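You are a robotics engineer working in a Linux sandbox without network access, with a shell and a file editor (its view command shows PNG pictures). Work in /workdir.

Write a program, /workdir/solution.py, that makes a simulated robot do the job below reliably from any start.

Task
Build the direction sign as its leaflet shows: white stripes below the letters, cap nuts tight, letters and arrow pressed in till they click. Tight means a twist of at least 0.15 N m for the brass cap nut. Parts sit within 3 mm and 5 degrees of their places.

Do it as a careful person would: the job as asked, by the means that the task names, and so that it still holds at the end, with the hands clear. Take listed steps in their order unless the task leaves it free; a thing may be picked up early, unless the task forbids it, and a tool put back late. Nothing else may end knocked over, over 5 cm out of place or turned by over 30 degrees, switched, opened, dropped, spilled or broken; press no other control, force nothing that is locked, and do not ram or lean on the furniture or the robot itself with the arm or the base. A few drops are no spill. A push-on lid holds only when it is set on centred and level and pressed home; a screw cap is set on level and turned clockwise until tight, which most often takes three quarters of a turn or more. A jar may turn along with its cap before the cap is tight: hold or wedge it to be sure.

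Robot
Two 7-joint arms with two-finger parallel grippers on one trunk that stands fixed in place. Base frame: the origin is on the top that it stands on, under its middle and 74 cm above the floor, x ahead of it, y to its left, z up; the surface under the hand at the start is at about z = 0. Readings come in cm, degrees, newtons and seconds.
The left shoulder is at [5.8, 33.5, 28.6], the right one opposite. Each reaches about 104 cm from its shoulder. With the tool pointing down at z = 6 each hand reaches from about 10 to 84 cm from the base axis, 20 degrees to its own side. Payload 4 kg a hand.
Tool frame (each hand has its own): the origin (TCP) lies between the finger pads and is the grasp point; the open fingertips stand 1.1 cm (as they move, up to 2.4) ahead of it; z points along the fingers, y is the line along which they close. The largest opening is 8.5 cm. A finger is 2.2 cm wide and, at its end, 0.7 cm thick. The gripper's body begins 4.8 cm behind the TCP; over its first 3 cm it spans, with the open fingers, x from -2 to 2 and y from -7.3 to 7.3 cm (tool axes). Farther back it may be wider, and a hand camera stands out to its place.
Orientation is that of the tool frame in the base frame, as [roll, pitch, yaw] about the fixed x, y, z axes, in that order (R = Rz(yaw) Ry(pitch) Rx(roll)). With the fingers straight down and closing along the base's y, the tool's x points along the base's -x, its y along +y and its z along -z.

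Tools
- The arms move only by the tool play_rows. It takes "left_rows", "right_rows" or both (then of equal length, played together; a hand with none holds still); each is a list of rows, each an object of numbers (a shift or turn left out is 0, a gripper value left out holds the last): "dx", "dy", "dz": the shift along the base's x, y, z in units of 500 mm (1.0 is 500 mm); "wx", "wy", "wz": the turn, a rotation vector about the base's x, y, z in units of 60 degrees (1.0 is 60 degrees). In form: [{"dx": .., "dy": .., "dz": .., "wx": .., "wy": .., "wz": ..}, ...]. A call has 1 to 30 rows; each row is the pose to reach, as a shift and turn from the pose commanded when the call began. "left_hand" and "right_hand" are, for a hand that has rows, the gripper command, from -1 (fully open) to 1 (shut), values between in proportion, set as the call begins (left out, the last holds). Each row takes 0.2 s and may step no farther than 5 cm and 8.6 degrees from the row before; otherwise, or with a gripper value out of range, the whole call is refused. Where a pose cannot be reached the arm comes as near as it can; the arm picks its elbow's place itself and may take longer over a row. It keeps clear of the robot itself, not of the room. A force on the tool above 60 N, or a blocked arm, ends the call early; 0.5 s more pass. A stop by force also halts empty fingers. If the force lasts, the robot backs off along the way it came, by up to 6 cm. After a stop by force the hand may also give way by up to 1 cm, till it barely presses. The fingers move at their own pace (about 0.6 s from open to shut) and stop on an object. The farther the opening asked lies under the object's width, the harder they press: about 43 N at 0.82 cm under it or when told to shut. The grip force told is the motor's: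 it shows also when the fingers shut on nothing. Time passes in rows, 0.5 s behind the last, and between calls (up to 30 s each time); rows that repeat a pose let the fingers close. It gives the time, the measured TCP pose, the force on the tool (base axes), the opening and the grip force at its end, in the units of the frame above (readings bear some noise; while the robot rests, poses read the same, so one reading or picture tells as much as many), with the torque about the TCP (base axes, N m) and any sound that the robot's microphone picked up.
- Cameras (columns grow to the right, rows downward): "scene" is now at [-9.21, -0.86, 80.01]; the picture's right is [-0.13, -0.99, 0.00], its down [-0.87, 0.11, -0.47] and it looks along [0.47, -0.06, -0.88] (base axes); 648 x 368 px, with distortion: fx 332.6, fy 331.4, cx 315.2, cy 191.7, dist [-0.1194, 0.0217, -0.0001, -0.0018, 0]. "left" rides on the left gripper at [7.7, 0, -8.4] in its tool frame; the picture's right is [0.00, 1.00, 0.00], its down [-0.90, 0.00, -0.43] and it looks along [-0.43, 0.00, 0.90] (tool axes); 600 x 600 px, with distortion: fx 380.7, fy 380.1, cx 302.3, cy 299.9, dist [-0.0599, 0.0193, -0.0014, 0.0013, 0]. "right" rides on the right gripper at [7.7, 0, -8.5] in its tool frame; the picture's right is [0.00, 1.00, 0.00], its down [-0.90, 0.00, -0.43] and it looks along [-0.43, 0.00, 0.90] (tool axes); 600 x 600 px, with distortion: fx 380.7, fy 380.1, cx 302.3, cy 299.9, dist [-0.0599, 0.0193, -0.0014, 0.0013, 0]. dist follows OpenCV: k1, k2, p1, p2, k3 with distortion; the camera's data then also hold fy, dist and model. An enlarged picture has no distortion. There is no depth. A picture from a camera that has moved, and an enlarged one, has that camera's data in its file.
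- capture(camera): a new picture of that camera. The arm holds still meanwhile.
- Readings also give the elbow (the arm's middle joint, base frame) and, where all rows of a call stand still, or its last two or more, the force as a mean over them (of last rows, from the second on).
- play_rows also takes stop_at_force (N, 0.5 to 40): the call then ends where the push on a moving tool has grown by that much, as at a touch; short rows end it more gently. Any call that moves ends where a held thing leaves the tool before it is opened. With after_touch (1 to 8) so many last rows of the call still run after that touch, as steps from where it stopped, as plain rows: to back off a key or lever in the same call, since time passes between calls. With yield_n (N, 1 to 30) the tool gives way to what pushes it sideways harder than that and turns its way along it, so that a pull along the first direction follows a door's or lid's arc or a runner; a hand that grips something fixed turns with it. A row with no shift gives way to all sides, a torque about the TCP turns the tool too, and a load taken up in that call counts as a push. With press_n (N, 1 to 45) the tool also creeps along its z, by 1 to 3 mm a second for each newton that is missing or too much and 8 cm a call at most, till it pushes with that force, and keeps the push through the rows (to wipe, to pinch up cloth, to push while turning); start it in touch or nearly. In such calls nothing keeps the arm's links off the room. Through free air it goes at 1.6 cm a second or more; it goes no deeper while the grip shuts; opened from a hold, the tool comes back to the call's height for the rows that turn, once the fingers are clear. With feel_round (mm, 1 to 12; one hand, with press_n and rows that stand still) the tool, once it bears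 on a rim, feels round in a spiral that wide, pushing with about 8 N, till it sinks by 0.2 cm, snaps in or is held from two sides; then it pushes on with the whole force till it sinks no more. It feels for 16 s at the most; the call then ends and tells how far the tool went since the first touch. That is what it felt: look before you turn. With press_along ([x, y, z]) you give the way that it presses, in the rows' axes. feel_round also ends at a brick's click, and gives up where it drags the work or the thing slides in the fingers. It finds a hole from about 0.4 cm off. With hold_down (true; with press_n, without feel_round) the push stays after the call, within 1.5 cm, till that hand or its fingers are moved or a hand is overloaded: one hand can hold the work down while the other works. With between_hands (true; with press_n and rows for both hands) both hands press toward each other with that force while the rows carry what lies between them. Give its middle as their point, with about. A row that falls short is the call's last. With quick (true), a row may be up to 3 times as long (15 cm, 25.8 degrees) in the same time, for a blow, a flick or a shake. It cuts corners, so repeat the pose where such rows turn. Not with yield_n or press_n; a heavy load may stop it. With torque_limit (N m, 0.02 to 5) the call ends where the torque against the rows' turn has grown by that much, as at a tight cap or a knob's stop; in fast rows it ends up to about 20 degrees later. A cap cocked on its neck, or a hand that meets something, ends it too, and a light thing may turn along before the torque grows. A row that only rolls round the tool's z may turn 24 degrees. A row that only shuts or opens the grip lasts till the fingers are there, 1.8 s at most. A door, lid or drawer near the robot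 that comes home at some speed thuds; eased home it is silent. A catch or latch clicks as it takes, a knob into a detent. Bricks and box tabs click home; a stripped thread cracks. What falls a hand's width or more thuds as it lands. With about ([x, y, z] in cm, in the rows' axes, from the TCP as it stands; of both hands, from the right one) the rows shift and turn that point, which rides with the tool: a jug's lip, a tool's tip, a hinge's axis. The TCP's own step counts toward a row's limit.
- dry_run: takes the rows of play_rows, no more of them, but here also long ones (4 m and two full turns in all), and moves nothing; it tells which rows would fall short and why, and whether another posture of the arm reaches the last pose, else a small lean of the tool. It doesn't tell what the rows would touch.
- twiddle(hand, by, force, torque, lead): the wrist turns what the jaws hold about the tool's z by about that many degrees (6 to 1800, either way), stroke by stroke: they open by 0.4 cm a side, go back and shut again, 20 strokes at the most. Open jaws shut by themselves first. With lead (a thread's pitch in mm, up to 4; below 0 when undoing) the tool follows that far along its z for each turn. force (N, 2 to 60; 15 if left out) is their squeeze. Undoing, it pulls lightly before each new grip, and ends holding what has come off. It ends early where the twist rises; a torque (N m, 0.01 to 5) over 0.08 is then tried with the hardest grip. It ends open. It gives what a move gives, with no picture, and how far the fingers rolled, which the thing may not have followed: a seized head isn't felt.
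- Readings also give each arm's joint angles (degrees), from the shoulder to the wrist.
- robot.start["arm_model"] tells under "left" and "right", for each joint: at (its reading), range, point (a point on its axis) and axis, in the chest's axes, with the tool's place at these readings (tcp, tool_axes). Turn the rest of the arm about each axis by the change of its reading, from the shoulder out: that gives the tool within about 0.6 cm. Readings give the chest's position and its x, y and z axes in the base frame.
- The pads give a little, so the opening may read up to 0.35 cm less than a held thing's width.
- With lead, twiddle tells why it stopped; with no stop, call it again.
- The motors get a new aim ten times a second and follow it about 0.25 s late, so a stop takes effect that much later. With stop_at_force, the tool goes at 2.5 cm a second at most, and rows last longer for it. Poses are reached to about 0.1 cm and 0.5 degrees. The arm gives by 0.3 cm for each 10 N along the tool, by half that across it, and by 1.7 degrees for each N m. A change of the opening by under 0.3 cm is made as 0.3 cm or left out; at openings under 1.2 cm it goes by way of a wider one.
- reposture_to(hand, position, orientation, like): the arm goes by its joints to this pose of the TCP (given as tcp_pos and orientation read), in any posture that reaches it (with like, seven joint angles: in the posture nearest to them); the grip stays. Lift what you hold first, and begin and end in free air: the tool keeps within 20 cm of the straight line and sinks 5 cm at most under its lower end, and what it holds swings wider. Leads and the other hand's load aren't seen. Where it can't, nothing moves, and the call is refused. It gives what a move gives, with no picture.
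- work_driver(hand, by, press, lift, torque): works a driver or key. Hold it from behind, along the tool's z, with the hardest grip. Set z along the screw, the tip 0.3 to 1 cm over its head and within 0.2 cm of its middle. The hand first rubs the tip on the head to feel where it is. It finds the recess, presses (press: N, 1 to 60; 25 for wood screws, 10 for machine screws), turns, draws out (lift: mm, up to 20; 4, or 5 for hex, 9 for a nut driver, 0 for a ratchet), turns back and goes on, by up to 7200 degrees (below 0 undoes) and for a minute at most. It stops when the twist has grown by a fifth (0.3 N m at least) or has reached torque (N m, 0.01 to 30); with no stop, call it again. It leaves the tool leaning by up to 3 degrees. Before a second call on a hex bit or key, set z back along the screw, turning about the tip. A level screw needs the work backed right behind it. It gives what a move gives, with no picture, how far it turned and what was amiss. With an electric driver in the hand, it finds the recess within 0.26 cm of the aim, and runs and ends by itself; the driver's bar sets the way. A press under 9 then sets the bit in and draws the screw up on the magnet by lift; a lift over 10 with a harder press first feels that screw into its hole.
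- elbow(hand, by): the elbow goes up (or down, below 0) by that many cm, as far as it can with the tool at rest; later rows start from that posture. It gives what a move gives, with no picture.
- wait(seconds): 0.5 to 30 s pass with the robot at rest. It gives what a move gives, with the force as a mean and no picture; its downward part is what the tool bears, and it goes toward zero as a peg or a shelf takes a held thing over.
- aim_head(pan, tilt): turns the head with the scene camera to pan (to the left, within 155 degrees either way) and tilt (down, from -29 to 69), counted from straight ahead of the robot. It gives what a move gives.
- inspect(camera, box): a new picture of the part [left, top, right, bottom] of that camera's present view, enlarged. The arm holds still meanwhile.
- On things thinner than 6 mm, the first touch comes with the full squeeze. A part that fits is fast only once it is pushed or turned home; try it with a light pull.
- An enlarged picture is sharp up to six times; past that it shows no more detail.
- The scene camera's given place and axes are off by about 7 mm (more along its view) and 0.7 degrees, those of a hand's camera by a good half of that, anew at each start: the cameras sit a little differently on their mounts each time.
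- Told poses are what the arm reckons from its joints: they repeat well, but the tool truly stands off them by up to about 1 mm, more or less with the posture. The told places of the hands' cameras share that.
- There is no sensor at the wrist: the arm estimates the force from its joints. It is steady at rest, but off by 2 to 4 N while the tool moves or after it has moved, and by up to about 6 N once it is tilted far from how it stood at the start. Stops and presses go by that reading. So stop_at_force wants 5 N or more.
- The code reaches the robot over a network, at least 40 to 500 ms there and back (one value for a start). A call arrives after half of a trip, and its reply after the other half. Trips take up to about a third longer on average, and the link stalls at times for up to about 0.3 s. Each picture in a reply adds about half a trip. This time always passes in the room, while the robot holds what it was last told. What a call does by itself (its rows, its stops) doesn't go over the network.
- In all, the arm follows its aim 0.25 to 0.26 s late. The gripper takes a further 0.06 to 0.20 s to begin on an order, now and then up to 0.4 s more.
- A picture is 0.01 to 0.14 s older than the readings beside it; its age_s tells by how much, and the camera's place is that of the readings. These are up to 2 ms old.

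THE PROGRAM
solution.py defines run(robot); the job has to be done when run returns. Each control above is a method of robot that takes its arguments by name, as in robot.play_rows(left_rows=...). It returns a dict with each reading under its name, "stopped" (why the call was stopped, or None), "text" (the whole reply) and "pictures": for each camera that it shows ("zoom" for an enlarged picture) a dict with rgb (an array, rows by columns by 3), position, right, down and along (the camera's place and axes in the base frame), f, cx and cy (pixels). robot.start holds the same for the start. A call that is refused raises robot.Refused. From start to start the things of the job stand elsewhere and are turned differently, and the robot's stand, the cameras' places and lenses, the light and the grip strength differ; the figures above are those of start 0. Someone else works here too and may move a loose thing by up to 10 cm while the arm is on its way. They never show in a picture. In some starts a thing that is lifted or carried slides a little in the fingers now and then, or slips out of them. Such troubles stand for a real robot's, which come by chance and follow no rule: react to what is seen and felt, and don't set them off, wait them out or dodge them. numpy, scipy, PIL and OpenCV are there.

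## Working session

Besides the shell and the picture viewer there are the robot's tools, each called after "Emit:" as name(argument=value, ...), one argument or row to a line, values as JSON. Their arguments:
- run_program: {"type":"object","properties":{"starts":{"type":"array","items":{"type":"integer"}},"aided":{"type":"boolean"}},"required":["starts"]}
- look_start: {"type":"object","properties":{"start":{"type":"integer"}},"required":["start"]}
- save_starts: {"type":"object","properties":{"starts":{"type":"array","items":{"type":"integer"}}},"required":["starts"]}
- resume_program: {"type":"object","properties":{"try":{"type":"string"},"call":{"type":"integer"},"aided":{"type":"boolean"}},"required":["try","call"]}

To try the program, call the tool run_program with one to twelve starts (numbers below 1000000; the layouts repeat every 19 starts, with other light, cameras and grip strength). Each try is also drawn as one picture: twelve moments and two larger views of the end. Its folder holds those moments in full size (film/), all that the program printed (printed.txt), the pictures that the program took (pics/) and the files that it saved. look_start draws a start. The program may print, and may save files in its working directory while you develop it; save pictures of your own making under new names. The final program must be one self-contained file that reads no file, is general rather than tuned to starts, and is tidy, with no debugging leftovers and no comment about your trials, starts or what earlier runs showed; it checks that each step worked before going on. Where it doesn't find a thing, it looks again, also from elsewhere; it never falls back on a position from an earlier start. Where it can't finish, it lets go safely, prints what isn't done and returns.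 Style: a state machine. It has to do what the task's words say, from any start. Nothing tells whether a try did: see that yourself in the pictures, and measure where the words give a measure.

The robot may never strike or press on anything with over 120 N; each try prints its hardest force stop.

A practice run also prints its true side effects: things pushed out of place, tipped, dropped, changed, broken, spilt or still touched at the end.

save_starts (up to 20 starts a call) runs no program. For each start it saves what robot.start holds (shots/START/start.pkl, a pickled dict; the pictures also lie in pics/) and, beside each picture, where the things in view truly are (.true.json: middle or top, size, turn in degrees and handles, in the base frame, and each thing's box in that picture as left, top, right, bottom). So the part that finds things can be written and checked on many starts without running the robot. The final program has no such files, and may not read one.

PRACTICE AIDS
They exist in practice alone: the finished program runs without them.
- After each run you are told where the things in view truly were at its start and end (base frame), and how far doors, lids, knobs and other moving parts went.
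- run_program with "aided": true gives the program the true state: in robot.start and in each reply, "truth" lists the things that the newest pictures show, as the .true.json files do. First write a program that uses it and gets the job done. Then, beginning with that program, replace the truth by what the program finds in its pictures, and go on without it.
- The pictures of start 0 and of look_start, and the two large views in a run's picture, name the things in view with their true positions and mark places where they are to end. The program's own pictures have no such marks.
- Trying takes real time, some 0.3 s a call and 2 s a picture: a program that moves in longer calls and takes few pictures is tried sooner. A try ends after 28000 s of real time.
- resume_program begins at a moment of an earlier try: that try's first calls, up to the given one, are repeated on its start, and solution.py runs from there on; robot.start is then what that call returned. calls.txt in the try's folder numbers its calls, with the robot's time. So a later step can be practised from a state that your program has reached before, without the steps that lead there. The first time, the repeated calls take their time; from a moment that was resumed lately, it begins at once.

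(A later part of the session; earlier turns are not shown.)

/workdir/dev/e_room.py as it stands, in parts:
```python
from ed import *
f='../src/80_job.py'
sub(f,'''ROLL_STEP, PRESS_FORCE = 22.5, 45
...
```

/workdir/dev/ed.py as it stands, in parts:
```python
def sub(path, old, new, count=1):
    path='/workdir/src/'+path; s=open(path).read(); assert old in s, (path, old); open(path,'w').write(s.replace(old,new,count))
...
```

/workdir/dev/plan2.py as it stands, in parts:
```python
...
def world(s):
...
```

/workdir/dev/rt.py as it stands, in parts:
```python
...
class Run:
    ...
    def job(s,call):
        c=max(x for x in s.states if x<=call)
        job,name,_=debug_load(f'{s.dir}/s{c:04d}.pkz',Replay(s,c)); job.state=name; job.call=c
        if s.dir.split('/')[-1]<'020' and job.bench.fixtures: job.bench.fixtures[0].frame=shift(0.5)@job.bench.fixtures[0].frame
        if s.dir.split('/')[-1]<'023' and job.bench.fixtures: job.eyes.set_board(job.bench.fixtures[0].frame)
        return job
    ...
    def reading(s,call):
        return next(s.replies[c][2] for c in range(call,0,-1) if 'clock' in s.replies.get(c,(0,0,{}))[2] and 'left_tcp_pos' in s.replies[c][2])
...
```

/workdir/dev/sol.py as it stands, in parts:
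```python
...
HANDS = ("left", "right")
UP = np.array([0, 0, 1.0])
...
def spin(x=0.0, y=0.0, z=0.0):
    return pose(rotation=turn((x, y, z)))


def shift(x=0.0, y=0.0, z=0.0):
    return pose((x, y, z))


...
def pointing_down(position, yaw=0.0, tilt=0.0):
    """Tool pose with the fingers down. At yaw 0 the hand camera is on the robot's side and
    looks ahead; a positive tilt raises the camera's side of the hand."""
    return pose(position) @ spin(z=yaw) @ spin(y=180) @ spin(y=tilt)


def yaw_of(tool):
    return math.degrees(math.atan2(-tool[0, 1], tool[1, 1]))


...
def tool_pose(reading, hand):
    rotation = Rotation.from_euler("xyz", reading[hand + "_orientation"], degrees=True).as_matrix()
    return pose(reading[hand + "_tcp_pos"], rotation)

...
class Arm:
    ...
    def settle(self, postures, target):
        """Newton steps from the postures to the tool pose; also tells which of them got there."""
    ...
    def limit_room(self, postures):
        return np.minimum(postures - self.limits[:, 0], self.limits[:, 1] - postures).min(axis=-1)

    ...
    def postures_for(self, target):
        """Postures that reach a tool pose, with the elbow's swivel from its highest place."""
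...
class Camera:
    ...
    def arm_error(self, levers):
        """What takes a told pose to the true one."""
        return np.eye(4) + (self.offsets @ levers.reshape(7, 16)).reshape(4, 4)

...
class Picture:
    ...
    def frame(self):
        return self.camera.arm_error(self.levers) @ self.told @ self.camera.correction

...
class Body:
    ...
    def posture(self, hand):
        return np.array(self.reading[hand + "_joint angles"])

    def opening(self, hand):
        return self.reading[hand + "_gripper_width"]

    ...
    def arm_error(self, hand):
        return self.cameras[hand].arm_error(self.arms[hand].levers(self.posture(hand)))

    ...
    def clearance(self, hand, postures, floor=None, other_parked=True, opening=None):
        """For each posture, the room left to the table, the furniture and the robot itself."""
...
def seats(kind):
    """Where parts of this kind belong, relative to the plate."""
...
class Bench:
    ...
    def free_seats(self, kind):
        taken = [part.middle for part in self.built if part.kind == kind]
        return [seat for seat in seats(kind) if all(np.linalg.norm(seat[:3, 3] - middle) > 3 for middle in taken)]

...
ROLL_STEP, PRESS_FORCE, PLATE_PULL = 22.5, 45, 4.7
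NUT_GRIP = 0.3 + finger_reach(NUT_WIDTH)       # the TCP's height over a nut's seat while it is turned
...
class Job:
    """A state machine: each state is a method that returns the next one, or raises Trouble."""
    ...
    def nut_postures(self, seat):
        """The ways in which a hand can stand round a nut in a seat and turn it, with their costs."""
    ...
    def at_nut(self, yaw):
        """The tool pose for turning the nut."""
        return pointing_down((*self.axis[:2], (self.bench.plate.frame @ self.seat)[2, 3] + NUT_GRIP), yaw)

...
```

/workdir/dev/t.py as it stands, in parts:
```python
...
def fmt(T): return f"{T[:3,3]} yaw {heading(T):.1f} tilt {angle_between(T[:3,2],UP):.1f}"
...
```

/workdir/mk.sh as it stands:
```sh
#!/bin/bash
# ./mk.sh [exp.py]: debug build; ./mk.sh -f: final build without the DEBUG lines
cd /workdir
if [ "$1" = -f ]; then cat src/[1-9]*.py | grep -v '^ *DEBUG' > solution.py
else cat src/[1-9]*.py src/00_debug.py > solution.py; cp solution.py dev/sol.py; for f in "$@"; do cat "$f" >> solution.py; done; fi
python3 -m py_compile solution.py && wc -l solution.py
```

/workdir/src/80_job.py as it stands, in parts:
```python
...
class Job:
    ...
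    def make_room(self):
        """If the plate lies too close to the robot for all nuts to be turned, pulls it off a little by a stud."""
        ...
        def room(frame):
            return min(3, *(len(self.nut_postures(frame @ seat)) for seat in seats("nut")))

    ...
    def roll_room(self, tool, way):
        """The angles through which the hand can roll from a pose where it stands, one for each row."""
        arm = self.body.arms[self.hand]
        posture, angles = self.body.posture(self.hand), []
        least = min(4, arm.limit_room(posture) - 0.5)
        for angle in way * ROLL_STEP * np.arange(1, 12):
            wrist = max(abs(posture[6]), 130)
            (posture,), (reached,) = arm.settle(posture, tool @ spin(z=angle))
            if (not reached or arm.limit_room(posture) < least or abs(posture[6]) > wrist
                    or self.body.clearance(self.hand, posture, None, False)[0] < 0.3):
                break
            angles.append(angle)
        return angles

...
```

```bash
cd /workdir/dev && cat > q46.py <<'E'
from rt import *
import sys
r=Run(sys.argv[1]); job=r.job(int(sys.argv[2])); b=job.body; hand=job.hand; arm=b.arms[hand]
for c in map(int,sys.argv[3:]):
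    b.reading=r.reading(c); b.tools={h:b.arm_error(h)@tool_pose(b.reading,h) for h in HANDS}
    print(c,r.replies[c][0],b.posture(hand).round(),b.posture(HANDS[hand=='left']).round(),b.opening(hand),round(yaw_of(b.tool(hand))))
    tool=job.at_nut(yaw_of(b.tool(hand)))
    for way in (1,-1):
        p=b.posture(hand); out=[]
        for a in way*ROLL_STEP*np.arange(1,12):
            (p,),(ok,)=arm.settle(p,tool@spin(z=a)); out.append((int(a),int(p[6]),round(float(arm.limit_room(p)),0),round(float(b.clearance(hand,p,None,False)[0]),1)))
        print('   ',out)
g=job.bench.plate.frame@job.seat
print([(round(c,1),h,round(yaw_of(t))) for c,h,t in job.nut_postures(g)])
E
python3 q46.py 024_start20 464 464 466 467 468
```

```text
464 play_rows [ 64.  48. -13.  81.  13.  52. 114.] [  1. -25.   0.  75.   0. 108. 129.] 2.16 -15
    [(22, 132, 42.0, 8.5), (45, 151, 23.0, 8.5), (67, 170, 5.0, 8.5), (90, 189, -14.0, 8.5), (112, 208, -34.0, 8.5), (135, 228, -53.0, 8.5), (157, 248, -73.0, 8.5), (180, 268, -93.0, 8.5), (202, 288, -114.0, 8.5), (225, 309, -134.0, 8.5), (247, 330, -155.0, 8.5)]
    [(-22, 96, 64.0, 7.8), (-45, 77, 64.0, 6.3), (-67, 59, 63.0, 6.7), (-90, 41, 63.0, 8.5), (-112, 22, 63.0, 8.5), (-135, 4, 63.0, 8.5), (-157, -14, 62.0, 8.5), (-180, -33, 61.0, 8.5), (-202, -52, 59.0, 7.2), (-225, -71, 57.0, 5.6), (-247, -91, 55.0, 4.0)]
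466 play_rows [104.  64.  68.  83. -60.  73. -83.] [  1. -25.   0.  75.   0. 108. 129.] 3.04 -127
    [(22, -61, 46.0, -0.2), (45, -41, 48.0, 0.8), (67, -20, 51.0, 1.8), (90, 0, 53.0, 3.1), (112, 19, 55.0, 4.5), (135, 39, 57.0, 6.0), (157, 58, 59.0, 7.6), (180, 77, 61.0, 6.7), (202, 96, 63.0, 6.3), (225, 115, 59.0, 7.8), (247, 134, 41.0, 8.6)]
    [(-22, -103, 41.0, -1.6), (-45, -125, 38.0, -2.1), (-67, -146, 28.0, -2.5), (-90, -168, 6.0, -2.5), (-112, -190, -15.0, -2.8), (-135, -212, -37.0, -3.1), (-157, -234, -59.0, -3.5), (-180, -256, -82.0, -3.6), (-202, -278, -104.0, -3.8), (-225, -301, -126.0, -4.1), (-247, -323, -148.0, -4.4)]
467 play_rows [104.  64.  68.  83. -60.  73. -83.] [  1. -25.   0.  75.   0. 108. 129.] 2.16 -127
    [(22, -61, 46.0, -0.2), (45, -40, 48.0, 0.8), (67, -20, 51.0, 1.9), (90, 0, 53.0, 3.1), (112, 19, 55.0, 4.6), (135, 39, 58.0, 6.1), (157, 58, 60.0, 7.6), (180, 78, 61.0, 6.7), (202, 96, 63.0, 6.3), (225, 115, 59.0, 7.8), (247, 134, 41.0, 8.5)]
    [(-22, -103, 41.0, -1.6), (-45, -125, 38.0, -2.1), (-67, -146, 28.0, -2.5), (-90, -168, 7.0, -2.5), (-112, -190, -15.0, -2.7), (-135, -212, -37.0, -3.1), (-157, -234, -59.0, -3.4), (-180, -256, -81.0, -3.6), (-202, -278, -104.0, -3.8), (-225, -300, -126.0, -4.1), (-247, -323, -148.0, -4.4)]
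468 play_rows [104.  64.  68.  83. -60.  73. -83.] [  1. -25.   0.  75.   0. 108. 129.] 2.16 -128
    [(22, -61, 46.0, -0.2), (45, -40, 48.0, 0.8), (67, -20, 51.0, 1.9), (90, 0, 53.0, 3.1), (112, 19, 55.0, 4.6), (135, 39, 58.0, 6.1), (157, 58, 60.0, 7.7), (180, 78, 61.0, 6.7), (202, 97, 63.0, 6.3), (225, 115, 59.0, 7.8), (247, 134, 41.0, 8.5)]
    [(-22, -103, 41.0, -1.6), (-45, -125, 39.0, -2.1), (-67, -146, 28.0, -2.5), (-90, -168, 7.0, -2.5), (-112, -190, -15.0, -2.7), (-135, -212, -37.0, -3.1), (-157, -234, -59.0, -3.4), (-180, -256, -81.0, -3.6), (-202, -278, -103.0, -3.8), (-225, -300, -126.0, -4.1), (-247, -323, -148.0, -4.4)]
[(1.9, 'left', 30), (0.0, 'left', 60), (0.0, 'left', 90), (0.0, 'left', 120), (0.0, 'left', 150), (0.0, 'left', 180), (0.0, 'left', -150), (0.0, 'left', -120), (0.0, 'left', -90), (1.5, 'left', -60)]
```

```bash
cd /workdir/dev && cat plan2.py; cat > q47.py <<'E'
from rt import *
import sys
r=Run(sys.argv[1]); job=r.job(int(sys.argv[2])); b=job.body
g=job.bench.plate.frame@job.bench.free_seats('nut')[0]
arm=b.arms['right']
for dx in (0,1,2,3,4):
  for z in (0,4,6,10):
    t=shift(dx,0,z)@pointing_down(g[:3,3]+NUT_GRIP*UP,0)
    p,s=arm.postures_for(t)
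    print(dx,z,[(int(ss),pp[[3,5]].round().tolist(),round(float(b.clearance('right',pp,None,opening=3)[0]),1)) for pp,ss in zip(p,s)][:3])
E
python3 q47.py 024_start34 571
```

```text
from t import *
import sys,glob,sol
sol.DEBUG_LEVEL=0
NAME={'standoff barrel':'barrel','brass cap nut':'nut','white pinned arrow':'arrow','green sign slat':'green','blue sign slat':'blue','dark sign backplate':'plate',**{f'white letter {k.lower()}':k for k in 'EXITWC'}}
class FR:
    class Refused(Exception): pass
    def __init__(s,st): s.start=st
def world(s):
    st=pickle.load(open(f'../shots/{s}/start.pkl','rb')); b=Body(FR(st)); be=Bench(); e=Eyes(b,be); T={}
    for f in glob.glob(f'../shots/{s}/pics/*.true.json'):
        j=json.load(open(f))
        for t in (j if isinstance(j,list) else j['things']):
            if t['name'] in NAME: T[(NAME[t['name']],*t['centre'])]=t
    g=[k for k in T if k[0]=='green'][0]; e.set_board(shift(g[1]-0.5,g[2]+62))
    b.room.leaflet=find_leaflet(b.covered(copy.copy(b.cameras['scene'].first)),b.room)
    for (k,x,y,z),t in T.items():
        if k=='plate': e.set_plate(shift(x,y)@spin(z=t['yaw'])); assert abs((heading(be.plate.frame)-t['yaw']+90)%180-90)<1; be.yaws=(round(heading(be.plate.frame)),t['yaw'])
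        elif k in ROW_ACROSS: be.loose.append(Part(k,shift(x,y,1.6)))
        else:
            w=min(LYING[k][0],key=lambda w:abs(angle_between(w[:3,2],UP)-t.get('tilt',0)))
            be.loose.append(Part(k,shift(x,y,0.6*(z>1.5))@spin(z=t['yaw']-(heading(w) if k!='I' else 0))@w))
    return b,be,e
def go(s):
    b,be,e=world(s); out=[]; t0=time.time()
    for kind in ORDER:
        while be.free_seats(kind):
            ps=be.of_kind(kind); seat=be.free_seats(kind)[0]
            if ps:
                p=ps[0]
                for k in range(3):
                    try: tr,final=Planner(b,be,p,np.zeros((0,3))).plan([be.plate.frame@x for x in be.free_seats(kind)],kind=='nut',0.57*(kind=='I'))
                    except Trouble as ex: out.append(f"!!{kind}{p.middle[:2].round()}"); break
                    if tr is None: out.append(f"!sweep{kind}{p.middle[:2].round()}"); break
                    g=tr.grasp
                    if not final or tr.cost>4 or kind=='I' or g.quality<0.5: out.append(f"{kind}{'' if final else '>'}{p.middle[:2].round().astype(int)}c{tr.cost:.1f}w{g.width}a{g.angle}q{g.quality:.2f}")
                    if final: seat=min(be.free_seats(kind),key=lambda x:distance(be.plate.frame@x,tr.goal)); break
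                    p.frame=tr.goal
                be.loose.remove(p)
            be.built.append(Part(kind,seat))
    print(s,be.yaws,b.room.leaflet is not None,*out,round(time.time()-t0),flush=True)
if __name__=='__main__':
    for s in map(int,sys.argv[1:]): go(s)
0 0 [(25, [143.0, 28.0], 7.4), (40, [142.0, 42.0], 7.4), (55, [142.0, 55.0], 7.4)]
0 4 [(0, [141.0, 25.0], 7.4), (12, [140.0, 28.0], 7.4), (-12, [142.0, 28.0], 7.3)]
0 6 [(0, [139.0, 31.0], 6.8), (12, [138.0, 33.0], 7.1), (-12, [140.0, 33.0], 6.5)]
0 10 [(0, [135.0, 42.0], 5.8), (12, [133.0, 43.0], 6.3), (-12, [137.0, 42.0], 5.3)]
1 0 [(0, [142.0, 15.0], 8.2), (12, [142.0, 19.0], 8.4), (25, [141.0, 29.0], 8.4)]
1 4 [(0, [139.0, 26.0], 8.4), (12, [138.0, 29.0], 8.4), (-12, [140.0, 28.0], 8.2)]
1 6 [(0, [138.0, 31.0], 7.7), (12, [137.0, 34.0], 8.0), (-12, [139.0, 33.0], 7.4)]
1 10 [(0, [134.0, 42.0], 6.8), (12, [132.0, 44.0], 7.2), (-12, [135.0, 43.0], 6.3)]
2 0 [(0, [141.0, 16.0], 8.4), (12, [140.0, 20.0], 8.4), (-12, [141.0, 20.0], 8.4)]
2 4 [(0, [138.0, 27.0], 9.3), (12, [137.0, 29.0], 9.4), (-12, [139.0, 29.0], 9.1)]
2 6 [(0, [136.0, 32.0], 8.6), (12, [135.0, 34.0], 8.9), (-12, [137.0, 34.0], 8.3)]
2 10 [(0, [132.0, 42.0], 7.7), (12, [131.0, 44.0], 8.1), (-12, [134.0, 43.0], 7.3)]
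3 0 [(0, [139.0, 17.0], 8.4), (12, [138.0, 21.0], 8.4), (-12, [140.0, 21.0], 8.4)]
3 4 [(0, [136.0, 28.0], 10.2), (12, [135.0, 30.0], 10.3), (-12, [137.0, 30.0], 10.0)]
3 6 [(0, [135.0, 33.0], 9.5), (12, [134.0, 35.0], 9.8), (-12, [136.0, 34.0], 9.2)]
3 10 [(0, [131.0, 42.0], 8.7), (12, [129.0, 44.0], 9.1), (-12, [132.0, 44.0], 8.3)]
4 0 [(0, [137.0, 18.0], 8.4), (12, [136.0, 22.0], 8.4), (-12, [138.0, 22.0], 8.4)]
4 4 [(0, [135.0, 28.0], 11.1), (12, [134.0, 31.0], 11.3), (-12, [136.0, 31.0], 10.9)]
4 6 [(0, [133.0, 33.0], 10.4), (12, [132.0, 35.0], 10.7), (-12, [134.0, 35.0], 10.2)]
4 10 [(0, [129.0, 43.0], 9.6), (12, [128.0, 44.0], 10.0), (-12, [131.0, 44.0], 9.3)]
```

```bash
cd /workdir/dev && cat > q48.py <<'E'
from plan2 import *
for s in range(19):
    b,be,e=world(s); job=Job.__new__(Job); job.body,job.bench=b,be
    out=[]
    for seat in seats('nut'):
        w=job.nut_postures(be.plate.frame@seat); c=sorted(x[0] for x in w)
        out.append((len(w),round(c[2],1) if len(c)>2 else None))
    print(s,fmt(be.plate.frame),out,flush=True)
E
python3 q48.py; cd ..; for r in runs/024_start*; do echo $r $(grep -m1 -E ' plate ' $r/log.txt | sed 's/  */ /g' | cut -c1-80); done
```

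```text
0 [33.3 -9.1  0. ] yaw -91.0 tilt 0.0 [(22, 0.0), (21, 0.0), (22, 0.0), (21, 0.0)]
1 [ 29.8 -27.8   0. ] yaw -17.0 tilt 0.0 [(10, 0.0), (20, 0.0), (0, None), (12, 0.0)]
2 [31.7 -8.5  0. ] yaw -89.0 tilt 0.0 [(22, 0.0), (21, 0.0), (22, 0.0), (22, 0.0)]
3 [33.2 -2.5  0. ] yaw -90.0 tilt 0.0 [(22, 0.0), (21, 0.0), (22, 0.0), (23, 0.0)]
4 [32.1 -7.   0. ] yaw -91.0 tilt 0.0 [(22, 0.0), (21, 0.0), (23, 0.0), (22, 0.0)]
5 [ 34.9 -18.4   0. ] yaw -87.0 tilt 0.0 [(22, 0.0), (19, 0.0), (23, 0.0), (21, 0.0)]
6 [ 21.8 -14.    0. ] yaw -84.0 tilt 0.0 [(22, 0.0), (9, 0.0), (22, 0.0), (3, 0.4)]
7 [ 33.2 -12.5   0. ] yaw -90.0 tilt 0.0 [(22, 0.0), (21, 0.0), (22, 0.0), (21, 0.0)]
8 [ 32.9 -13.5   0. ] yaw -92.0 tilt 0.0 [(22, 0.0), (21, 0.0), (22, 0.0), (21, 0.0)]
9 [ 34.2 -13.6   0. ] yaw -92.0 tilt 0.0 [(22, 0.0), (21, 0.0), (22, 0.0), (21, 0.0)]
10 [ 32.8 -19.4   0. ] yaw -93.0 tilt 0.0 [(22, 0.0), (19, 0.0), (23, 0.0), (9, 0.0)]
11 [27.3  4.1  0. ] yaw -63.0 tilt 0.0 [(22, 0.0), (22, 0.0), (18, 0.0), (23, 0.0)]
12 [22.4 -0.3  0. ] yaw -3.0 tilt 0.0 [(0, None), (23, 0.0), (0, None), (23, 0.0)]
13 [31.2 -2.2  0. ] yaw -84.0 tilt 0.0 [(23, 0.0), (22, 0.0), (22, 0.0), (22, 0.0)]
14 [34.3 -2.9  0. ] yaw -93.0 tilt 0.0 [(22, 0.0), (21, 0.0), (23, 0.0), (23, 0.0)]
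15 [ 34.9 -26.5   0. ] yaw -98.0 tilt 0.0 [(21, 0.0), (12, 0.0), (22, 0.0), (12, 4.5)]
16 [ 34.  -10.3   0. ] yaw -92.0 tilt 0.0 [(22, 0.0), (21, 0.0), (23, 0.0), (21, 0.0)]
17 [33.2 -2.5  0. ] yaw -90.0 tilt 0.0 [(22, 0.0), (21, 0.0), (22, 0.0), (23, 0.0)]
18 [28.2 -8.   0. ] yaw -89.0 tilt 0.0 [(23, 0.0), (21, 0.0), (21, 0.0), (10, 0.0)]
runs/024_start19 [79 179s] large plate 0.97
runs/024_start20 [80 213s] large plate 0.91
runs/024_start24 [78 166s] large plate 0.92
runs/024_start26 [81 168s] large plate 0.92
runs/024_start27 [77 204s] large plate 0.94
runs/024_start28 [80 188s] large plate 0.91
runs/024_start31 [80 184s] large plate 0.88
runs/024_start32 [77 188s] large plate 0.92
runs/024_start34 [81 178s] large plate 0.9
runs/024_start35 [79 171s] large plate 0.92
```

```bash
cd /workdir/dev && cat ed.py t.py && python3 - <<'E'
from ed import *
sub('80_job.py','''            return min(3, *(len(self.nut_postures(frame @ seat)) for seat in seats("nut")))''','''            return min(3, *(sum(way[0] < 3 for way in self.nut_postures(frame @ seat)) for seat in seats("nut")))''')
sub('80_job.py','''        least = min(4, arm.limit_room(posture) - 0.5)
''','''        least = min(4, arm.limit_room(posture) - 0.5)
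        closest = min(0.3, self.body.clearance(self.hand, posture, None, False)[0] - 0.1)
''')
sub('80_job.py','''self.body.clearance(self.hand, posture, None, False)[0] < 0.3):''','''self.body.clearance(self.hand, posture, None, False)[0] < closest):''')
E
cd .. && ./mk.sh && cd dev && cat > q49.py <<'E'
from rt import *
import sys
r=Run(sys.argv[1]); job=r.job(int(sys.argv[2])); print(job.state)
try: job.make_room()
except AssertionError as e: print('replay ends',e)
E
python3 q49.py 024_start34 95 2>&1 | tail -5
```

```text
def sub(path, old, new, count=1):
    path='/workdir/src/'+path; s=open(path).read(); assert old in s, (path, old); open(path,'w').write(s.replace(old,new,count))
def between(path, a, b, new):
    "replace from a up to (not including) b"
    path='/workdir/src/'+path; s=open(path).read(); i=s.index(a); j=s.index(b,i+1) if b else len(s); open(path,'w').write(s[:i]+new+s[j:])
from sol import *
from mont import mont
import pickle,time,json
np.set_printoptions(precision=3,suppress=True,linewidth=170)
def draw(pic,items,cover=()):
    im=pic.rgb.copy()
    for sh,T in items:
        e=Edges(pic,sh,T,0.03,cover); s=e.match(T)[2]
        for (u,v),w in zip(e.pixels,s): cv2.circle(im,(int(u*16),int(v*16)),24,(0,200,0) if w>.5 else (255,0,0),-1,cv2.LINE_AA,4)
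    return im
def cams(start,cal=True):
    C={n:Camera(n,start) for n in ('scene','left','right')}
    if cal:
        C['right'].correction=twisted(np.eye(4),np.array([-0.087,-0.009,0.735,-0.636,-0.145,-0.537])); C['left'].correction=twisted(np.eye(4),np.array([0.036,0.083,0.194,-0.177,0.09,0.239]))
    return C
def fmt(T): return f"{T[:3,3]} yaw {heading(T):.1f} tilt {angle_between(T[:3,2],UP):.1f}"
def rect(pic,T,x0,x1,y0,y1,scale=120,grid=0.5,z=0,outl=()):
    "picture resampled on plane z of frame T; x right, y up"
    xs=np.arange(x0,x1,1/scale); ys=np.arange(y1,y0,-1/scale)
    P=np.stack([*np.meshgrid(xs,ys),np.full((len(ys),len(xs)),z)],-1)
    im=pic.sample(pic.project(apply(T,P))).clip(0,255).astype(np.uint8).copy()
    ov=im.copy()
    for g in np.arange(math.ceil(x0/grid)*grid,x1,grid):
        u=int(round((g-x0)*scale)); cv2.line(ov,(u,0),(u,len(ys)),(255,0,255) if abs(g-round(g))<1e-6 else (0,200,255),1)
        if abs(g-round(g))<1e-6: cv2.putText(im,f"{g:g}",(u+2,12),0,.45,(255,0,0),1);cv2.putText(ov,f"{g:g}",(u+2,12),0,.45,(255,0,0),1)
    for g in np.arange(math.ceil(y0/grid)*grid,y1,grid):
        v=int(round((y1-g)*scale)); cv2.line(ov,(0,v),(len(xs),v),(255,0,255) if abs(g-round(g))<1e-6 else (0,200,255),1)
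        if abs(g-round(g))<1e-6: cv2.putText(im,f"{g:g}",(2,v-2),0,.45,(255,0,0),1);cv2.putText(ov,f"{g:g}",(2,v-2),0,.45,(255,0,0),1)
    im=cv2.addWeighted(im,.7,ov,.3,0)
    for o in outl:
        cv2.polylines(im,[np.round(np.c_[(o[:,0]-x0)*scale,(y1-o[:,1])*scale]*16).astype(np.int32)],True,(255,0,0),1,cv2.LINE_AA,4)
    return im
def save(im,out='../view/a.png'): cv2.imwrite(out,im[:,:,::-1])
class FakeRobot:
    Refused=Exception
    def __init__(s,start): s.start=start
def lines(pic,items,k=1):
    im=cv2.resize(pic.rgb,None,fx=k,fy=k,interpolation=cv2.INTER_CUBIC) if k!=1 else pic.rgb.copy()
    for sh,T in items:
        l,_=sh.edges_seen_from(apply(inverse(T),pic.eye))
        for u,v in (pic.project(apply(T,l))+.5)*k-.5:
            if abs(u)<1e4 and abs(v)<1e4: cv2.circle(im,(int(u*16),int(v*16)),12,(255,0,0),-1,cv2.LINE_AA,4)
    return im
def footprint(picture,room):
    g=np.stack([*np.meshgrid(*[np.arange(l,h,1.5) for l,h in zip(*room.table)])],-1).reshape(-1,2); g=np.c_[g,np.ones(len(g))]
    g=g[picture.inside(picture.project(g))]
    return (g[:,:2].min(0)-1.5,g[:,:2].max(0)+1.5) if len(g)>10 else None
2825 solution.py
    self.take_up_posture(hand, poses, opening)
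    ~~~~~~~~~~~~~~~~~~~~^^^^^^^^^^^^^^^^^^^^^^
  File "/workdir/dev/sol.py", line 713, in take_up_posture
    raise NoWay(f"the {hand} hand cannot get to its pose")
sol.NoWay: the left hand cannot get to its pose
```

```bash
cd /workdir/dev && python3 q49.py 024_start34 95 2>&1 | head -12 | cut -c1-200; cat ../src/00_debug.py
```

```text
look
room 0 -15.0 left [ 2.234  4.135 -0.   ]
Traceback (most recent call last):
  File "/workdir/dev/q49.py", line 4, in <module>
    try: job.make_room()
         ~~~~~~~~~~~~~^^
  File "/workdir/dev/sol.py", line 2328, in make_room
    body.travel(hand, poses[0], poses[1:], 3)
    ~~~~~~~~~~~^^^^^^^^^^^^^^^^^^^^^^^^^^^^^^
  File "/workdir/dev/sol.py", line 702, in travel
    self.take_up_posture(hand, poses, opening)
    ~~~~~~~~~~~~~~~~~~~~^^^^^^^^^^^^^^^^^^^^^^

import pickle, time, os
np.set_printoptions(precision=3, suppress=True, linewidth=200, legacy="1.25")
DEBUG_LEVEL = 1
DEBUG_STATE = {"calls": 0, "clock": 0.0, "file": None, "t0": time.time(), "truth": None}
def DEBUG(*a, level=1):
    f = DEBUG_STATE["file"]
    if f is None:
        if level <= DEBUG_LEVEL: print(*a)
    else:
        print(f"{'  ' * (level - 1)}[{DEBUG_STATE['calls']} {DEBUG_STATE['clock']:.0f}s]", *a, file=f, flush=True)
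def DEBUG_PIC(name, picture, items=(), cover=()):
    if DEBUG_STATE["file"] is None: return
    im = picture.rgb.copy()
    for sh, T in items:
        e = Edges(picture, sh, T, 0.03, cover); s = e.match(T)[2]
        for (u, v), w in zip(e.pixels, s): cv2.circle(im, (int(u * 16), int(v * 16)), 20, (0, 200, 0) if w > .5 else (255, 0, 0), -1, cv2.LINE_AA, 4)
    cv2.imwrite(f"d{DEBUG_STATE['calls']:04d}_{name}.jpg", im[:, :, ::-1])
class DebugRobot:
    def __init__(self, robot):
        self.real, self.start, self.Refused = robot, robot.start, robot.Refused
        DEBUG_STATE["file"] = open("log.txt", "w"); DEBUG_STATE["truth"] = robot.start.get("truth")
    def __getattr__(self, name):
        f = getattr(self.real, name)
        def g(**k):
            DEBUG_STATE["calls"] += 1
            r = f(**k)
            with open("replies.pkl", "ab") as out:
                pickle.dump((DEBUG_STATE["calls"], name, k, {a: ({n: {x: y for x, y in p.items() if x != "rgb"} for n, p in b.items()} if a == "pictures" else b) for a, b in r.items()}), out)
            DEBUG_STATE["clock"] = r.get("clock", DEBUG_STATE["clock"]); DEBUG_STATE["truth"] = r.get("truth", DEBUG_STATE["truth"])
            if name not in ("capture", "inspect") and any(not l.startswith(("left_", "right_", "chest", "head", "clock", "truth", "left joints", "right joints", "stops so far")) for l in r["text"].split("\n") if l): DEBUG("   >", name, [l.replace("the force on the tool changed by as much as was asked; the commanded pose now lies on the row's line, as far along as the tool got", "touch") for l in r["text"].split("\n") if not l.startswith(("left_", "right_", "chest", "head", "clock", "truth", "left joints", "right joints"))])
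            return r
        return g
DEBUG_RESUME = None      # (run folder, call)
DEBUG_STOP = None        # function(job, state) -> True to end the run
class DebugEnd(BaseException): pass
def debug_ids():
    ids = {("shape", k): v for k, v in SHAPES.items()}
    ids.update({("pinch", k, i): p for k, ps in PINCHES.items() for i, p in enumerate(ps)})
    return ids
def debug_dump(obj, path):
    back = {id(v): k for k, v in debug_ids().items()}
    class P(pickle.Pickler):
        def persistent_id(self, o): return ("robot",) if isinstance(o, DebugRobot) else back.get(id(o))
        def reducer_override(self, o):
            if isinstance(o, Picture): o.smoothed = {}
            return NotImplemented
    import gzip
    with gzip.open(path, "wb", 1) as f: P(f).dump(obj)
def debug_load(path, robot=None):
    ids = debug_ids(); ids[("robot",)] = robot
    class U(pickle.Unpickler):
        def persistent_load(self, k): return ids[tuple(k)]
        def find_class(self, m, n): return globals()[n] if n in globals() and not m.startswith(("numpy", "builtins", "copy", "scipy")) else super().find_class(m, n)
    import gzip
    with gzip.open(path, "rb") as f: return U(f).load()
def DEBUG_STEP(job, state):
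    DEBUG("==", state.__name__, job.part.kind if job.part else "", job.hand, f"cpu {time.process_time():.0f}")
    if DEBUG_STATE["file"] is not None:
        import sys
        sys.modules.setdefault(Job.__module__, type(sys)(Job.__module__)).__dict__.update({k: v for k, v in globals().items() if isinstance(v, type)})
        debug_dump((job, state.__name__, DEBUG_STATE["calls"]), f"s{DEBUG_STATE['calls']:04d}.pkz")
    if DEBUG_STOP and DEBUG_STOP(job, state): raise DebugEnd()
def DEBUG_RUN(robot, job):
    import traceback
    try:
        if DEBUG_RESUME:
            job, name, DEBUG_STATE["calls"] = debug_load(f"/workdir/runs/{DEBUG_RESUME[0]}/s{DEBUG_RESUME[1]:04d}.pkz", robot)
            job.body.tools = {h: tool_pose(job.body.reading, h) for h in HANDS}
            if not hasattr(job.body, "aims"): job.body.aims = dict(job.body.tools)
            job.run(getattr(job, DEBUG_RESUME[2] if len(DEBUG_RESUME) > 2 else name))
        else:
            job.run(job.set_up)
    except DebugEnd: pass
    except Exception:
        DEBUG(traceback.format_exc()); print("CRASH", traceback.format_exc()[-300:])
    print("end at call", DEBUG_STATE["calls"], "clock", DEBUG_STATE["clock"], "cpu", round(time.process_time()), "MB", __import__("resource").getrusage(0).ru_maxrss // 1024)
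Camera.offsets = np.zeros(7); Picture.levers = np.zeros((7, 4, 4))
```

```bash
cd /workdir && W=220 dev/L 024_start19 680 720 | head -40; cat dev/q38.py dev/q43.py; cat src/70_eyes.py
```

```text
[680 1438s] refined W [27.549 11.697 1.315] [ 0. -0.01 -0.01 -0. -0.04 -0.01] [0.99 0.95] [ -130. 306. -307. -1263. 285. 285. 285. 142.] 3 1 tilt 13
[683 1445s] gripped 4.2 50.4 [0.6 0.8 2.7] [ 0.063 -0.019 0.008 -0.121 -0.045 -0.121]
[684 1446s] == aim W left cpu 146
[685 1449s] > play_rows ['stopped in row 8 (left hand): the held thing left the tool; the commanded pose is now the measured one']
[686 1450s] TROUBLE the left arm was stopped: stopped in row 8 (left hand): the held thing left the tool; the commanded pose is now the measured one [28.9 -0.7 13.3] 0.0
[686 1450s] == recover W left cpu 146
[687 1451s] == check W left cpu 146
[688 1451s] seated W [-0.005 0.015 0.923 -0.851 -0.369 -0.101] 0.25 [33.338 -9.311 0.025] -90.24
[691 1455s] plate [33.273 -9.394 0.084] -90.38 [ 0.084 -0.065 0.058 0.169 0.075 -0.142] 0.72 0.7
[693 1458s] seated W [ 0.015 -0.019 1.145 2.303 1.275 -0.03 ] 0.15 [33.27 -9.361 0.086] -90.56
[695 1460s] seen left
[695 1460s] reposture left [ 75. 44. 10. 72. 4. 82. -145.] [139. -11. 71. 116. 16. 54. 163.]
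[698 1496s] seen left ('arrow', [17.3, -7.3, 1.4], 0.84) ('C', [31.7, -1.9, 5.4], 0.3)
[698 1496s] TROUBLE the W is not in its seat [25. 2.4 28.6] 0.0
[698 1496s] == recover W left cpu 171
[698 1496s] == choose W left cpu 171
[698 1496s] reposture left [140. -11. 72. 116. 16. 54. 163.] [ 0. -25. 0. 75. 0. 108. 130.]
[700 1510s] large plate 0.83
[700 1510s] large fit plate [33.4 -9.5 0. ] -90 0.5 0.52
[701 1510s] leaflet 0.86
[711 1510s] seen scene
[711 1510s] seen scene
[711 1510s] seen scene ('C', [7.4, 10.7, 1.3], 0.48)
[711 1510s] seen scene ('arrow', [31.9, -3.0, 4.9], 0.3)
[711 1510s] seen scene ('arrow', [17.8, -7.4, 1.3], 0.71)
[711 1510s] seen scene
[711 1510s] seen scene
[711 1510s] seen scene
[711 1510s] seen scene
[714 1540s] seen right
[714 1540s] reposture right [ 29. 32. -21. 98. -15. 76. 137.] [-69. -6. 0. 129. -6. 71. -18.]
[717 1551s] seen right
[717 1551s] reposture right [-67. -6. 2. 129. -5. 71. -18.] [ 34. 15. 0. 104. 9. 50. -39.]
[720 1558s] seen right
from rt import *
import sys
ims=[];ls=[]
for a in sys.argv[1:]:
    if 'start' in a: r=Run(a); continue
    ims.append(cv2.imread(r.files[max(k for k in r.files if k<=int(a))])[:,:,::-1]); ls.append(a)
mont(ims,'../view/a.png',cols=int(os.environ.get('C',min(3,len(ims)))),size=int(os.environ.get('S',500)),labels=ls)
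from rt import *
import sys
# q43 run call kind: the Spotter on one recorded picture, round the true place
r=Run(sys.argv[1]); ims=[]; sol.DEBUG_LEVEL=int(os.environ.get('D',2))
for a in sys.argv[3:]:
    c=max(k for k in r.files if k<=int(a)); j=r.job(c); p=r.pic(j,c); kind=sys.argv[2]
    name={'arrow':'arrow','nut':'nut','barrel':'barrel'}.get(kind,'letter '+kind.lower())
    t=next(t for k in list(range(c,c+600))+list(range(c,0,-1)) if k in r.replies for t in r.replies[k][2].get('truth',[]) if t['name'].endswith(name)); print(c,t)
    m=np.array(t['centre']); j.bench.loose=[q for q in j.bench.loose if q.kind in ROW_ACROSS]
    S=Spotter(p,j.bench,j.body.room,m[:2]-9,m[:2]+9); found=S.parts(j.bench.wanted())
    print([(q.kind,q.middle.round(1),round(angle_between(q.frame[:3,2],UP)),round(q.worth,2)) for q in found])
    u,v=p.project(m[None])[0].astype(int); h=int(4*p.scale(m)); im=lines(p,[(q.shape,q.frame) for q in found]); ims.append(im[max(v-h,0):v+h,max(u-h,0):u+h])
    ims.append(np.repeat((Spotter(p,j.bench,j.body.room,m[:2]-5,m[:2]+5).evidence['brass' if kind=='nut' else 'white']*255).astype(np.uint8)[:,:,None],3,2))
mont(ims,'../view/a.png',cols=min(6,len(ims)),size=int(os.environ.get('S',260)))

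# ---------------------------------------------------------------- looking

# The furniture, from the middle of the wooden board that is screwed to the table.
TABLE_CORNERS = ((-42.6, -93.5), (37.7, 32.0))
RESTS = {"green": (0.4, -62.0), "blue": (0.4, -71.0)}
# Yaw, tilt, distance and step aside of the views from which a hand camera is calibrated.
CALIBRATION_VIEWS = [(0, 13, 40, 0)] + [(*view, aside) for view in ((0, 13, 30), (60, -8, 26), (125, 24, 27), (10, 34, 24), (-55, -8, 28), (-120, 20, 25))
                                        for aside in (-9, 9)]
HEAD_AIMS = ((-10, 66), (-25, 60), (10, 60), (-10, 50))


class Eyes:
    """Keeps the bench and the room up to date from pictures."""

    def __init__(self, body, bench):
        self.body, self.bench, self.room = body, bench, body.room
        self.grid = self.unseen = None

    def wide_views(self):
        """Pictures from the head with the arms out of the way, one aim after the other."""
        for hand in HANDS:
            self.body.park(hand)
        for pan, tilt in HEAD_AIMS:
            self.body.aim_head(pan, tilt)
            yield self.body.picture("scene")

    def find_room(self):
        first = self.body.covered(copy.copy(self.body.cameras["scene"].first))
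        for picture in itertools.chain([first], self.wide_views()):
            board = find_large("board", picture, Room(), (-5, -90), (80, 80))
            if board is not None:
                self.set_board(board)
                self.room.leaflet = find_leaflet(picture, self.room)
                if self.room.leaflet is not None:
                    return
        raise Trouble("the wooden board and the leaflet were not found")

    def set_board(self, frame):
        self.room.table = tuple(frame[:2, 3] + corner for corner in TABLE_CORNERS)
        self.bench.fixtures = [Part("board", frame)] + [Part("rest", shift(*frame[:2, 3] + place)) for place in RESTS.values()]

    def find_plate(self):
        slats = [part.kind for part in self.bench.built if part.kind in ROW_ACROSS]
        for picture in self.wide_views():
            frame = find_large("plate", picture, self.room, *self.room.table, slats)
            if frame is not None:
                self.set_plate(frame)
                return
        raise Trouble("the backplate was not found")

    def set_plate(self, frame):
        """The plate looks the same both ways round: it keeps the way that it had, or is read from the robot's side."""
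        way = self.bench.plate.frame[:3, 0] if self.bench.plate else (0.2, -1, 0)
        level = shift(*frame[:2, 3]) @ spin(z=heading(frame))
        self.bench.plate = Part("plate", level if level[:3, 0] @ way > 0 else level @ spin(z=180))

    def set_slats(self, picture, low, high):
        """Finds the loose slats anew that a picture shows between two corners. The head sees them only roughly."""
        for colour in ROW_ACROSS:
            frame = find_large(colour, picture, self.room, low, high) if self.bench.free_seats(colour) else None
            if frame is None or picture.camera.name == "scene" and any(
                    angle_between(known.frame[:3, 3] - picture.eye, frame[:3, 3] - picture.eye) < 1 for known in self.bench.of_kind(colour)):
                continue
            ray, sunk = frame[:3, 3] - picture.eye, min(frame[2, 3], 0)
            self.bench.loose = [part for part in self.bench.loose if part.kind != colour] + [Part(colour, pose(-sunk * ray / ray[2]) @ frame)]

    def hand_view(self, hand, point, away, yaws, tilts, aside=0.0):
        """Goes to the first of the viewpoints that the hand reaches with ease; tells whether there was one."""
        options = []
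        for yaw, tilt in itertools.product(yaws, tilts):
            tool = self.body.viewpoint(hand, point, away, yaw, tilt) @ shift(y=aside)
            posture, cost = self.body.reach(hand, [tool], TRAVEL_FLOOR)
            view = posture is not None and self.body.foreseen(hand, tool, posture)
            if view and view.shows(point[None]).all() and view.shows(0.75 * point[None] + 0.25 * view.eye, grow=2).all():
                options.append((cost + 0.05 * len(options), hand, tool))
                if cost < 1 and self.go_to_any(options[-1:]):
                    return True
        return self.go_to_any(options) is not None

    def go_to_any(self, options):
        """Takes a hand to the cheapest of some poses that it finds a way to; returns that hand, or None."""
        for _, hand, tool in sorted(options, key=lambda option: option[0])[:4]:
            with contextlib.suppress(NoWay):
                self.body.travel(hand, tool)
                return hand
        return None

    def calibrate(self, hand, kinds, middle):
        """Finds the hand camera's true place from views of large things from several sides; returns those things."""
        camera = self.body.cameras[hand]
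        outward = math.degrees(math.atan2(*(middle - self.body.arms[hand].shoulder)[1::-1]))
        for _ in range(3):
            pictures = []
            for yaw, tilt, away, aside in CALIBRATION_VIEWS:
                yaws, tilts = outward + yaw * np.array([1, 0.8, 0.6, 0.4]), (tilt, (tilt + 13) / 2, 13)
                if self.hand_view(hand, middle, away, yaws, tilts, aside):
                    pictures.append(self.body.picture(hand))
            camera.correction, camera.offsets = np.eye(4), np.zeros(7)
            parts = [Part(kind, find_large(kind, first, self.room, middle[:2] - 32, middle[:2] + 32)) for kind in kinds for first in pictures[:1]]
            parts = [part for part in parts if part.frame is not None]
            if not parts:
                continue
            levels = [shift(*part.frame[:2, 3], REST_TOP * (part.kind in RESTS)) @ spin(z=heading(part.frame)) for part in parts]
            frames = adjust([(part.shape, level, np.array(ON_LEVEL)) for part, level in zip(parts, levels)], pictures,
                            (0.8, 0.6, 0.4, 0.3, 0.2, 0.13, 0.08, 0.05, 0.04, 0.03), camera)
            parts = [Part(part.kind, frame) for part, frame in zip(parts, frames)]
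            shares = [max(support(part.shape, part.frame, [picture]) for part in parts) for picture in pictures]
            DEBUG("calibrated", hand, twist_between(np.eye(4), camera.correction), camera.offsets.round(2), [part.frame[:3, 3].round(2).tolist() for part in parts], np.round(shares, 2))
            if len(pictures) >= 7 and min(shares) > 0.4:
                return parts
            middle = np.mean([part.middle for part in parts], axis=0)
        raise Trouble(f"the {hand} camera could not be calibrated")

    def calibrate_head(self, anchors):
        """Finds the head camera's true place from large things whose poses the hand cameras have given."""
        camera, wide = self.body.cameras["scene"], next(self.wide_views())
        camera.correction = np.eye(4)
        points, pixels = [], []
        for part in anchors:
            seen = find_large(part.kind, wide, self.room, part.middle[:2] - 22, part.middle[:2] + 22)
            if seen is not None and distance(seen, part.frame) < 6:
                corners = part.shape.corners[part.shape.corners[:, 2] > 0]
                points.append(apply(part.frame, corners))
                pixels.append(wide.project(apply(seen if seen[:3, 0] @ part.frame[:3, 0] > 0 else seen @ spin(z=180), corners)))

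        def misfit(twist):
            camera.correction = twisted(np.eye(4), twist)
            return np.concatenate([twist / 0.7] + [(wide.project(known) - shown).ravel() for known, shown in zip(points, pixels)])

        misfit(least_squares(misfit, np.zeros(6), loss="soft_l1").x)
        DEBUG("head", len(points), twist_between(np.eye(4), camera.correction), np.abs(misfit(twist_between(np.eye(4), camera.correction))[6:]).max(initial=0).round(2))

    def tiles(self):
        """Enlarged pictures from the head that cover the table."""
        wide = next(self.wide_views())
        pixels = wide.project(self.grid)
        size = np.array(wide.rgb.shape[1::-1])
        pixels = pixels[wide.shows(self.grid)]
        low, high, tile = np.maximum(pixels.min(axis=0) - 8, 0), np.minimum(pixels.max(axis=0) + 8, size), size // 3
        counts = np.ceil((high - low - 32) / (tile - 32)).astype(int)
        corners = itertools.product(*(np.linspace(low[k], high[k] - tile[k], counts[k]) for k in (0, 1)))
        return [self.body.picture("scene", (*corner, *(corner + tile))) for corner in map(np.array, corners)
                if (box_gap(pixels, corner + 10, corner + tile - 10) < 0).any()]

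    def set_up(self):
        """Finds the room, calibrates the cameras and finds the parts."""
        self.find_room()
        board, = self.calibrate("left", ["board"], self.bench.fixtures[0].middle)
        self.set_board(board.frame)
        self.bench.loose = self.calibrate("right", list(RESTS), board.middle + (*np.mean(list(RESTS.values()), axis=0), 0))
        self.calibrate_head([board] + self.bench.loose)
        x, y = np.meshgrid(*(np.arange(low + 2, high - 1, 2.0) for low, high in zip(*self.room.table)))
        grid = np.c_[x.ravel(), y.ravel(), np.ones(x.size)]
        near = np.min([np.linalg.norm(grid[:, :2] - arm.shoulder[:2], axis=1) for arm in self.body.arms.values()], axis=0)
        self.grid = grid[(near < 80) & (near > 5) & (np.linalg.norm(grid[:, :2], axis=1) > 5) & (self.room.gap(grid) > -1)]
        self.survey()

    def survey(self):
        """Looks over the whole table from the head."""
        self.find_plate()
        wide = next(self.wide_views())
        wide.cover = []
        leaflet = find_leaflet(wide, self.room)
        self.room.leaflet = self.room.leaflet if leaflet is None else leaflet
        self.set_slats(self.body.covered(wide), *self.room.table)
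        self.unseen = np.ones(len(self.grid), bool)
        done = []
        for picture in self.tiles():
            done += self.update(picture, keep=done)

    def update(self, picture, middle=None, radius=40.0, keep=(), expected=None):
        """Finds the small parts anew that a picture shows in full, round a point; returns them."""
        shown = self.grid[picture.shows(self.grid)]
        if middle is not None:
            shown = shown[np.abs(shown - middle)[:, :2].max(axis=1) < radius]
        if len(shown) < 4:
            return []
        low, high = shown[:, :2].min(axis=0) - 3, shown[:, :2].max(axis=0) + 3
        ring = np.pad(circle(1, corners=10), ((0, 0), (0, 1)))

        def in_view(points, margin):
            round_about = (points[:, None] + margin * ring).reshape(-1, 3)
            clear = picture.shows(round_about, grow=0.5) & (box_gap(round_about[:, :2], low, high) < 0)
            return clear.reshape(len(points), -1).all(axis=1)

        self.bench.loose = [part for part in self.bench.loose if part.kind not in KIT or part in keep
                            or not in_view(part.middle[None], part.shape.radius + 0.8)[0]]
        found = Spotter(picture, self.bench, self.room, low, high).parts(self.bench.wanted(), expected)
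        self.bench.loose += found
        self.unseen &= ~in_view(self.grid, 3.0)
        DEBUG("seen", picture.camera.name, *[(part.kind, part.middle.round(1).tolist(), round(part.worth, 2)) for part in found])
        return found

    def hunt(self, kind):
        """The loose parts of a kind. If none is known, looks where no picture has shown the table, then over the
        whole table from the head, and at last everywhere from close by."""
        if not self.search(kind):
            self.survey()
            if not self.search(kind):
                self.unseen[:] = True
                self.search(kind)
        return self.bench.of_kind(kind)

    def search(self, kind):
        """Looks with the hand cameras at the unseen places until a part of the kind is found."""
        for _ in range(40):
            if self.bench.of_kind(kind) or not self.unseen.any():
                break
            cells = self.grid[self.unseen]
            weights = np.exp(-0.5 * (np.linalg.norm(cells - self.bench.plate.middle, axis=1) / 30) ** 2)
            crowd = np.exp(-0.5 * np.sum((cells[:, None] - cells) ** 2, axis=2) / 3 ** 2) @ weights
            target = cells[crowd.argmax()]
            options = []
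            for hand, yaw, tilt in itertools.product(HANDS, range(0, 360, 45), (13, -15, 35)):
                tool = self.body.viewpoint(hand, target, 32, yaw, tilt)
                posture, cost = self.body.reach(hand, [tool], TRAVEL_FLOOR)
                if posture is not None:
                    shown = self.body.foreseen(hand, tool, posture).shows(cells, grow=2.5)
                    shown &= np.linalg.norm(cells - target, axis=1) < 20
                    cost += np.abs(posture - self.body.posture(hand)).max() / 100
                    options += [(-weights[shown].sum() / (6 + cost), hand, tool)] * bool(shown[crowd.argmax()])
            hand = self.go_to_any(options)
            if hand:
                picture = self.body.picture(hand)
                if kind in ROW_ACROSS:
                    self.set_slats(picture, target[:2] - 35, target[:2] + 35)
                self.update(picture, target, 26, keep=list(self.bench.loose))
            self.unseen &= np.linalg.norm(self.grid - target, axis=1) > 4
        return self.bench.of_kind(kind)
```

```bash
cd /workdir/dev && C=3 S=520 python3 q38.py 024_start19 688 693 695 698 022_start9 710 717
```

```text
(no output)
```

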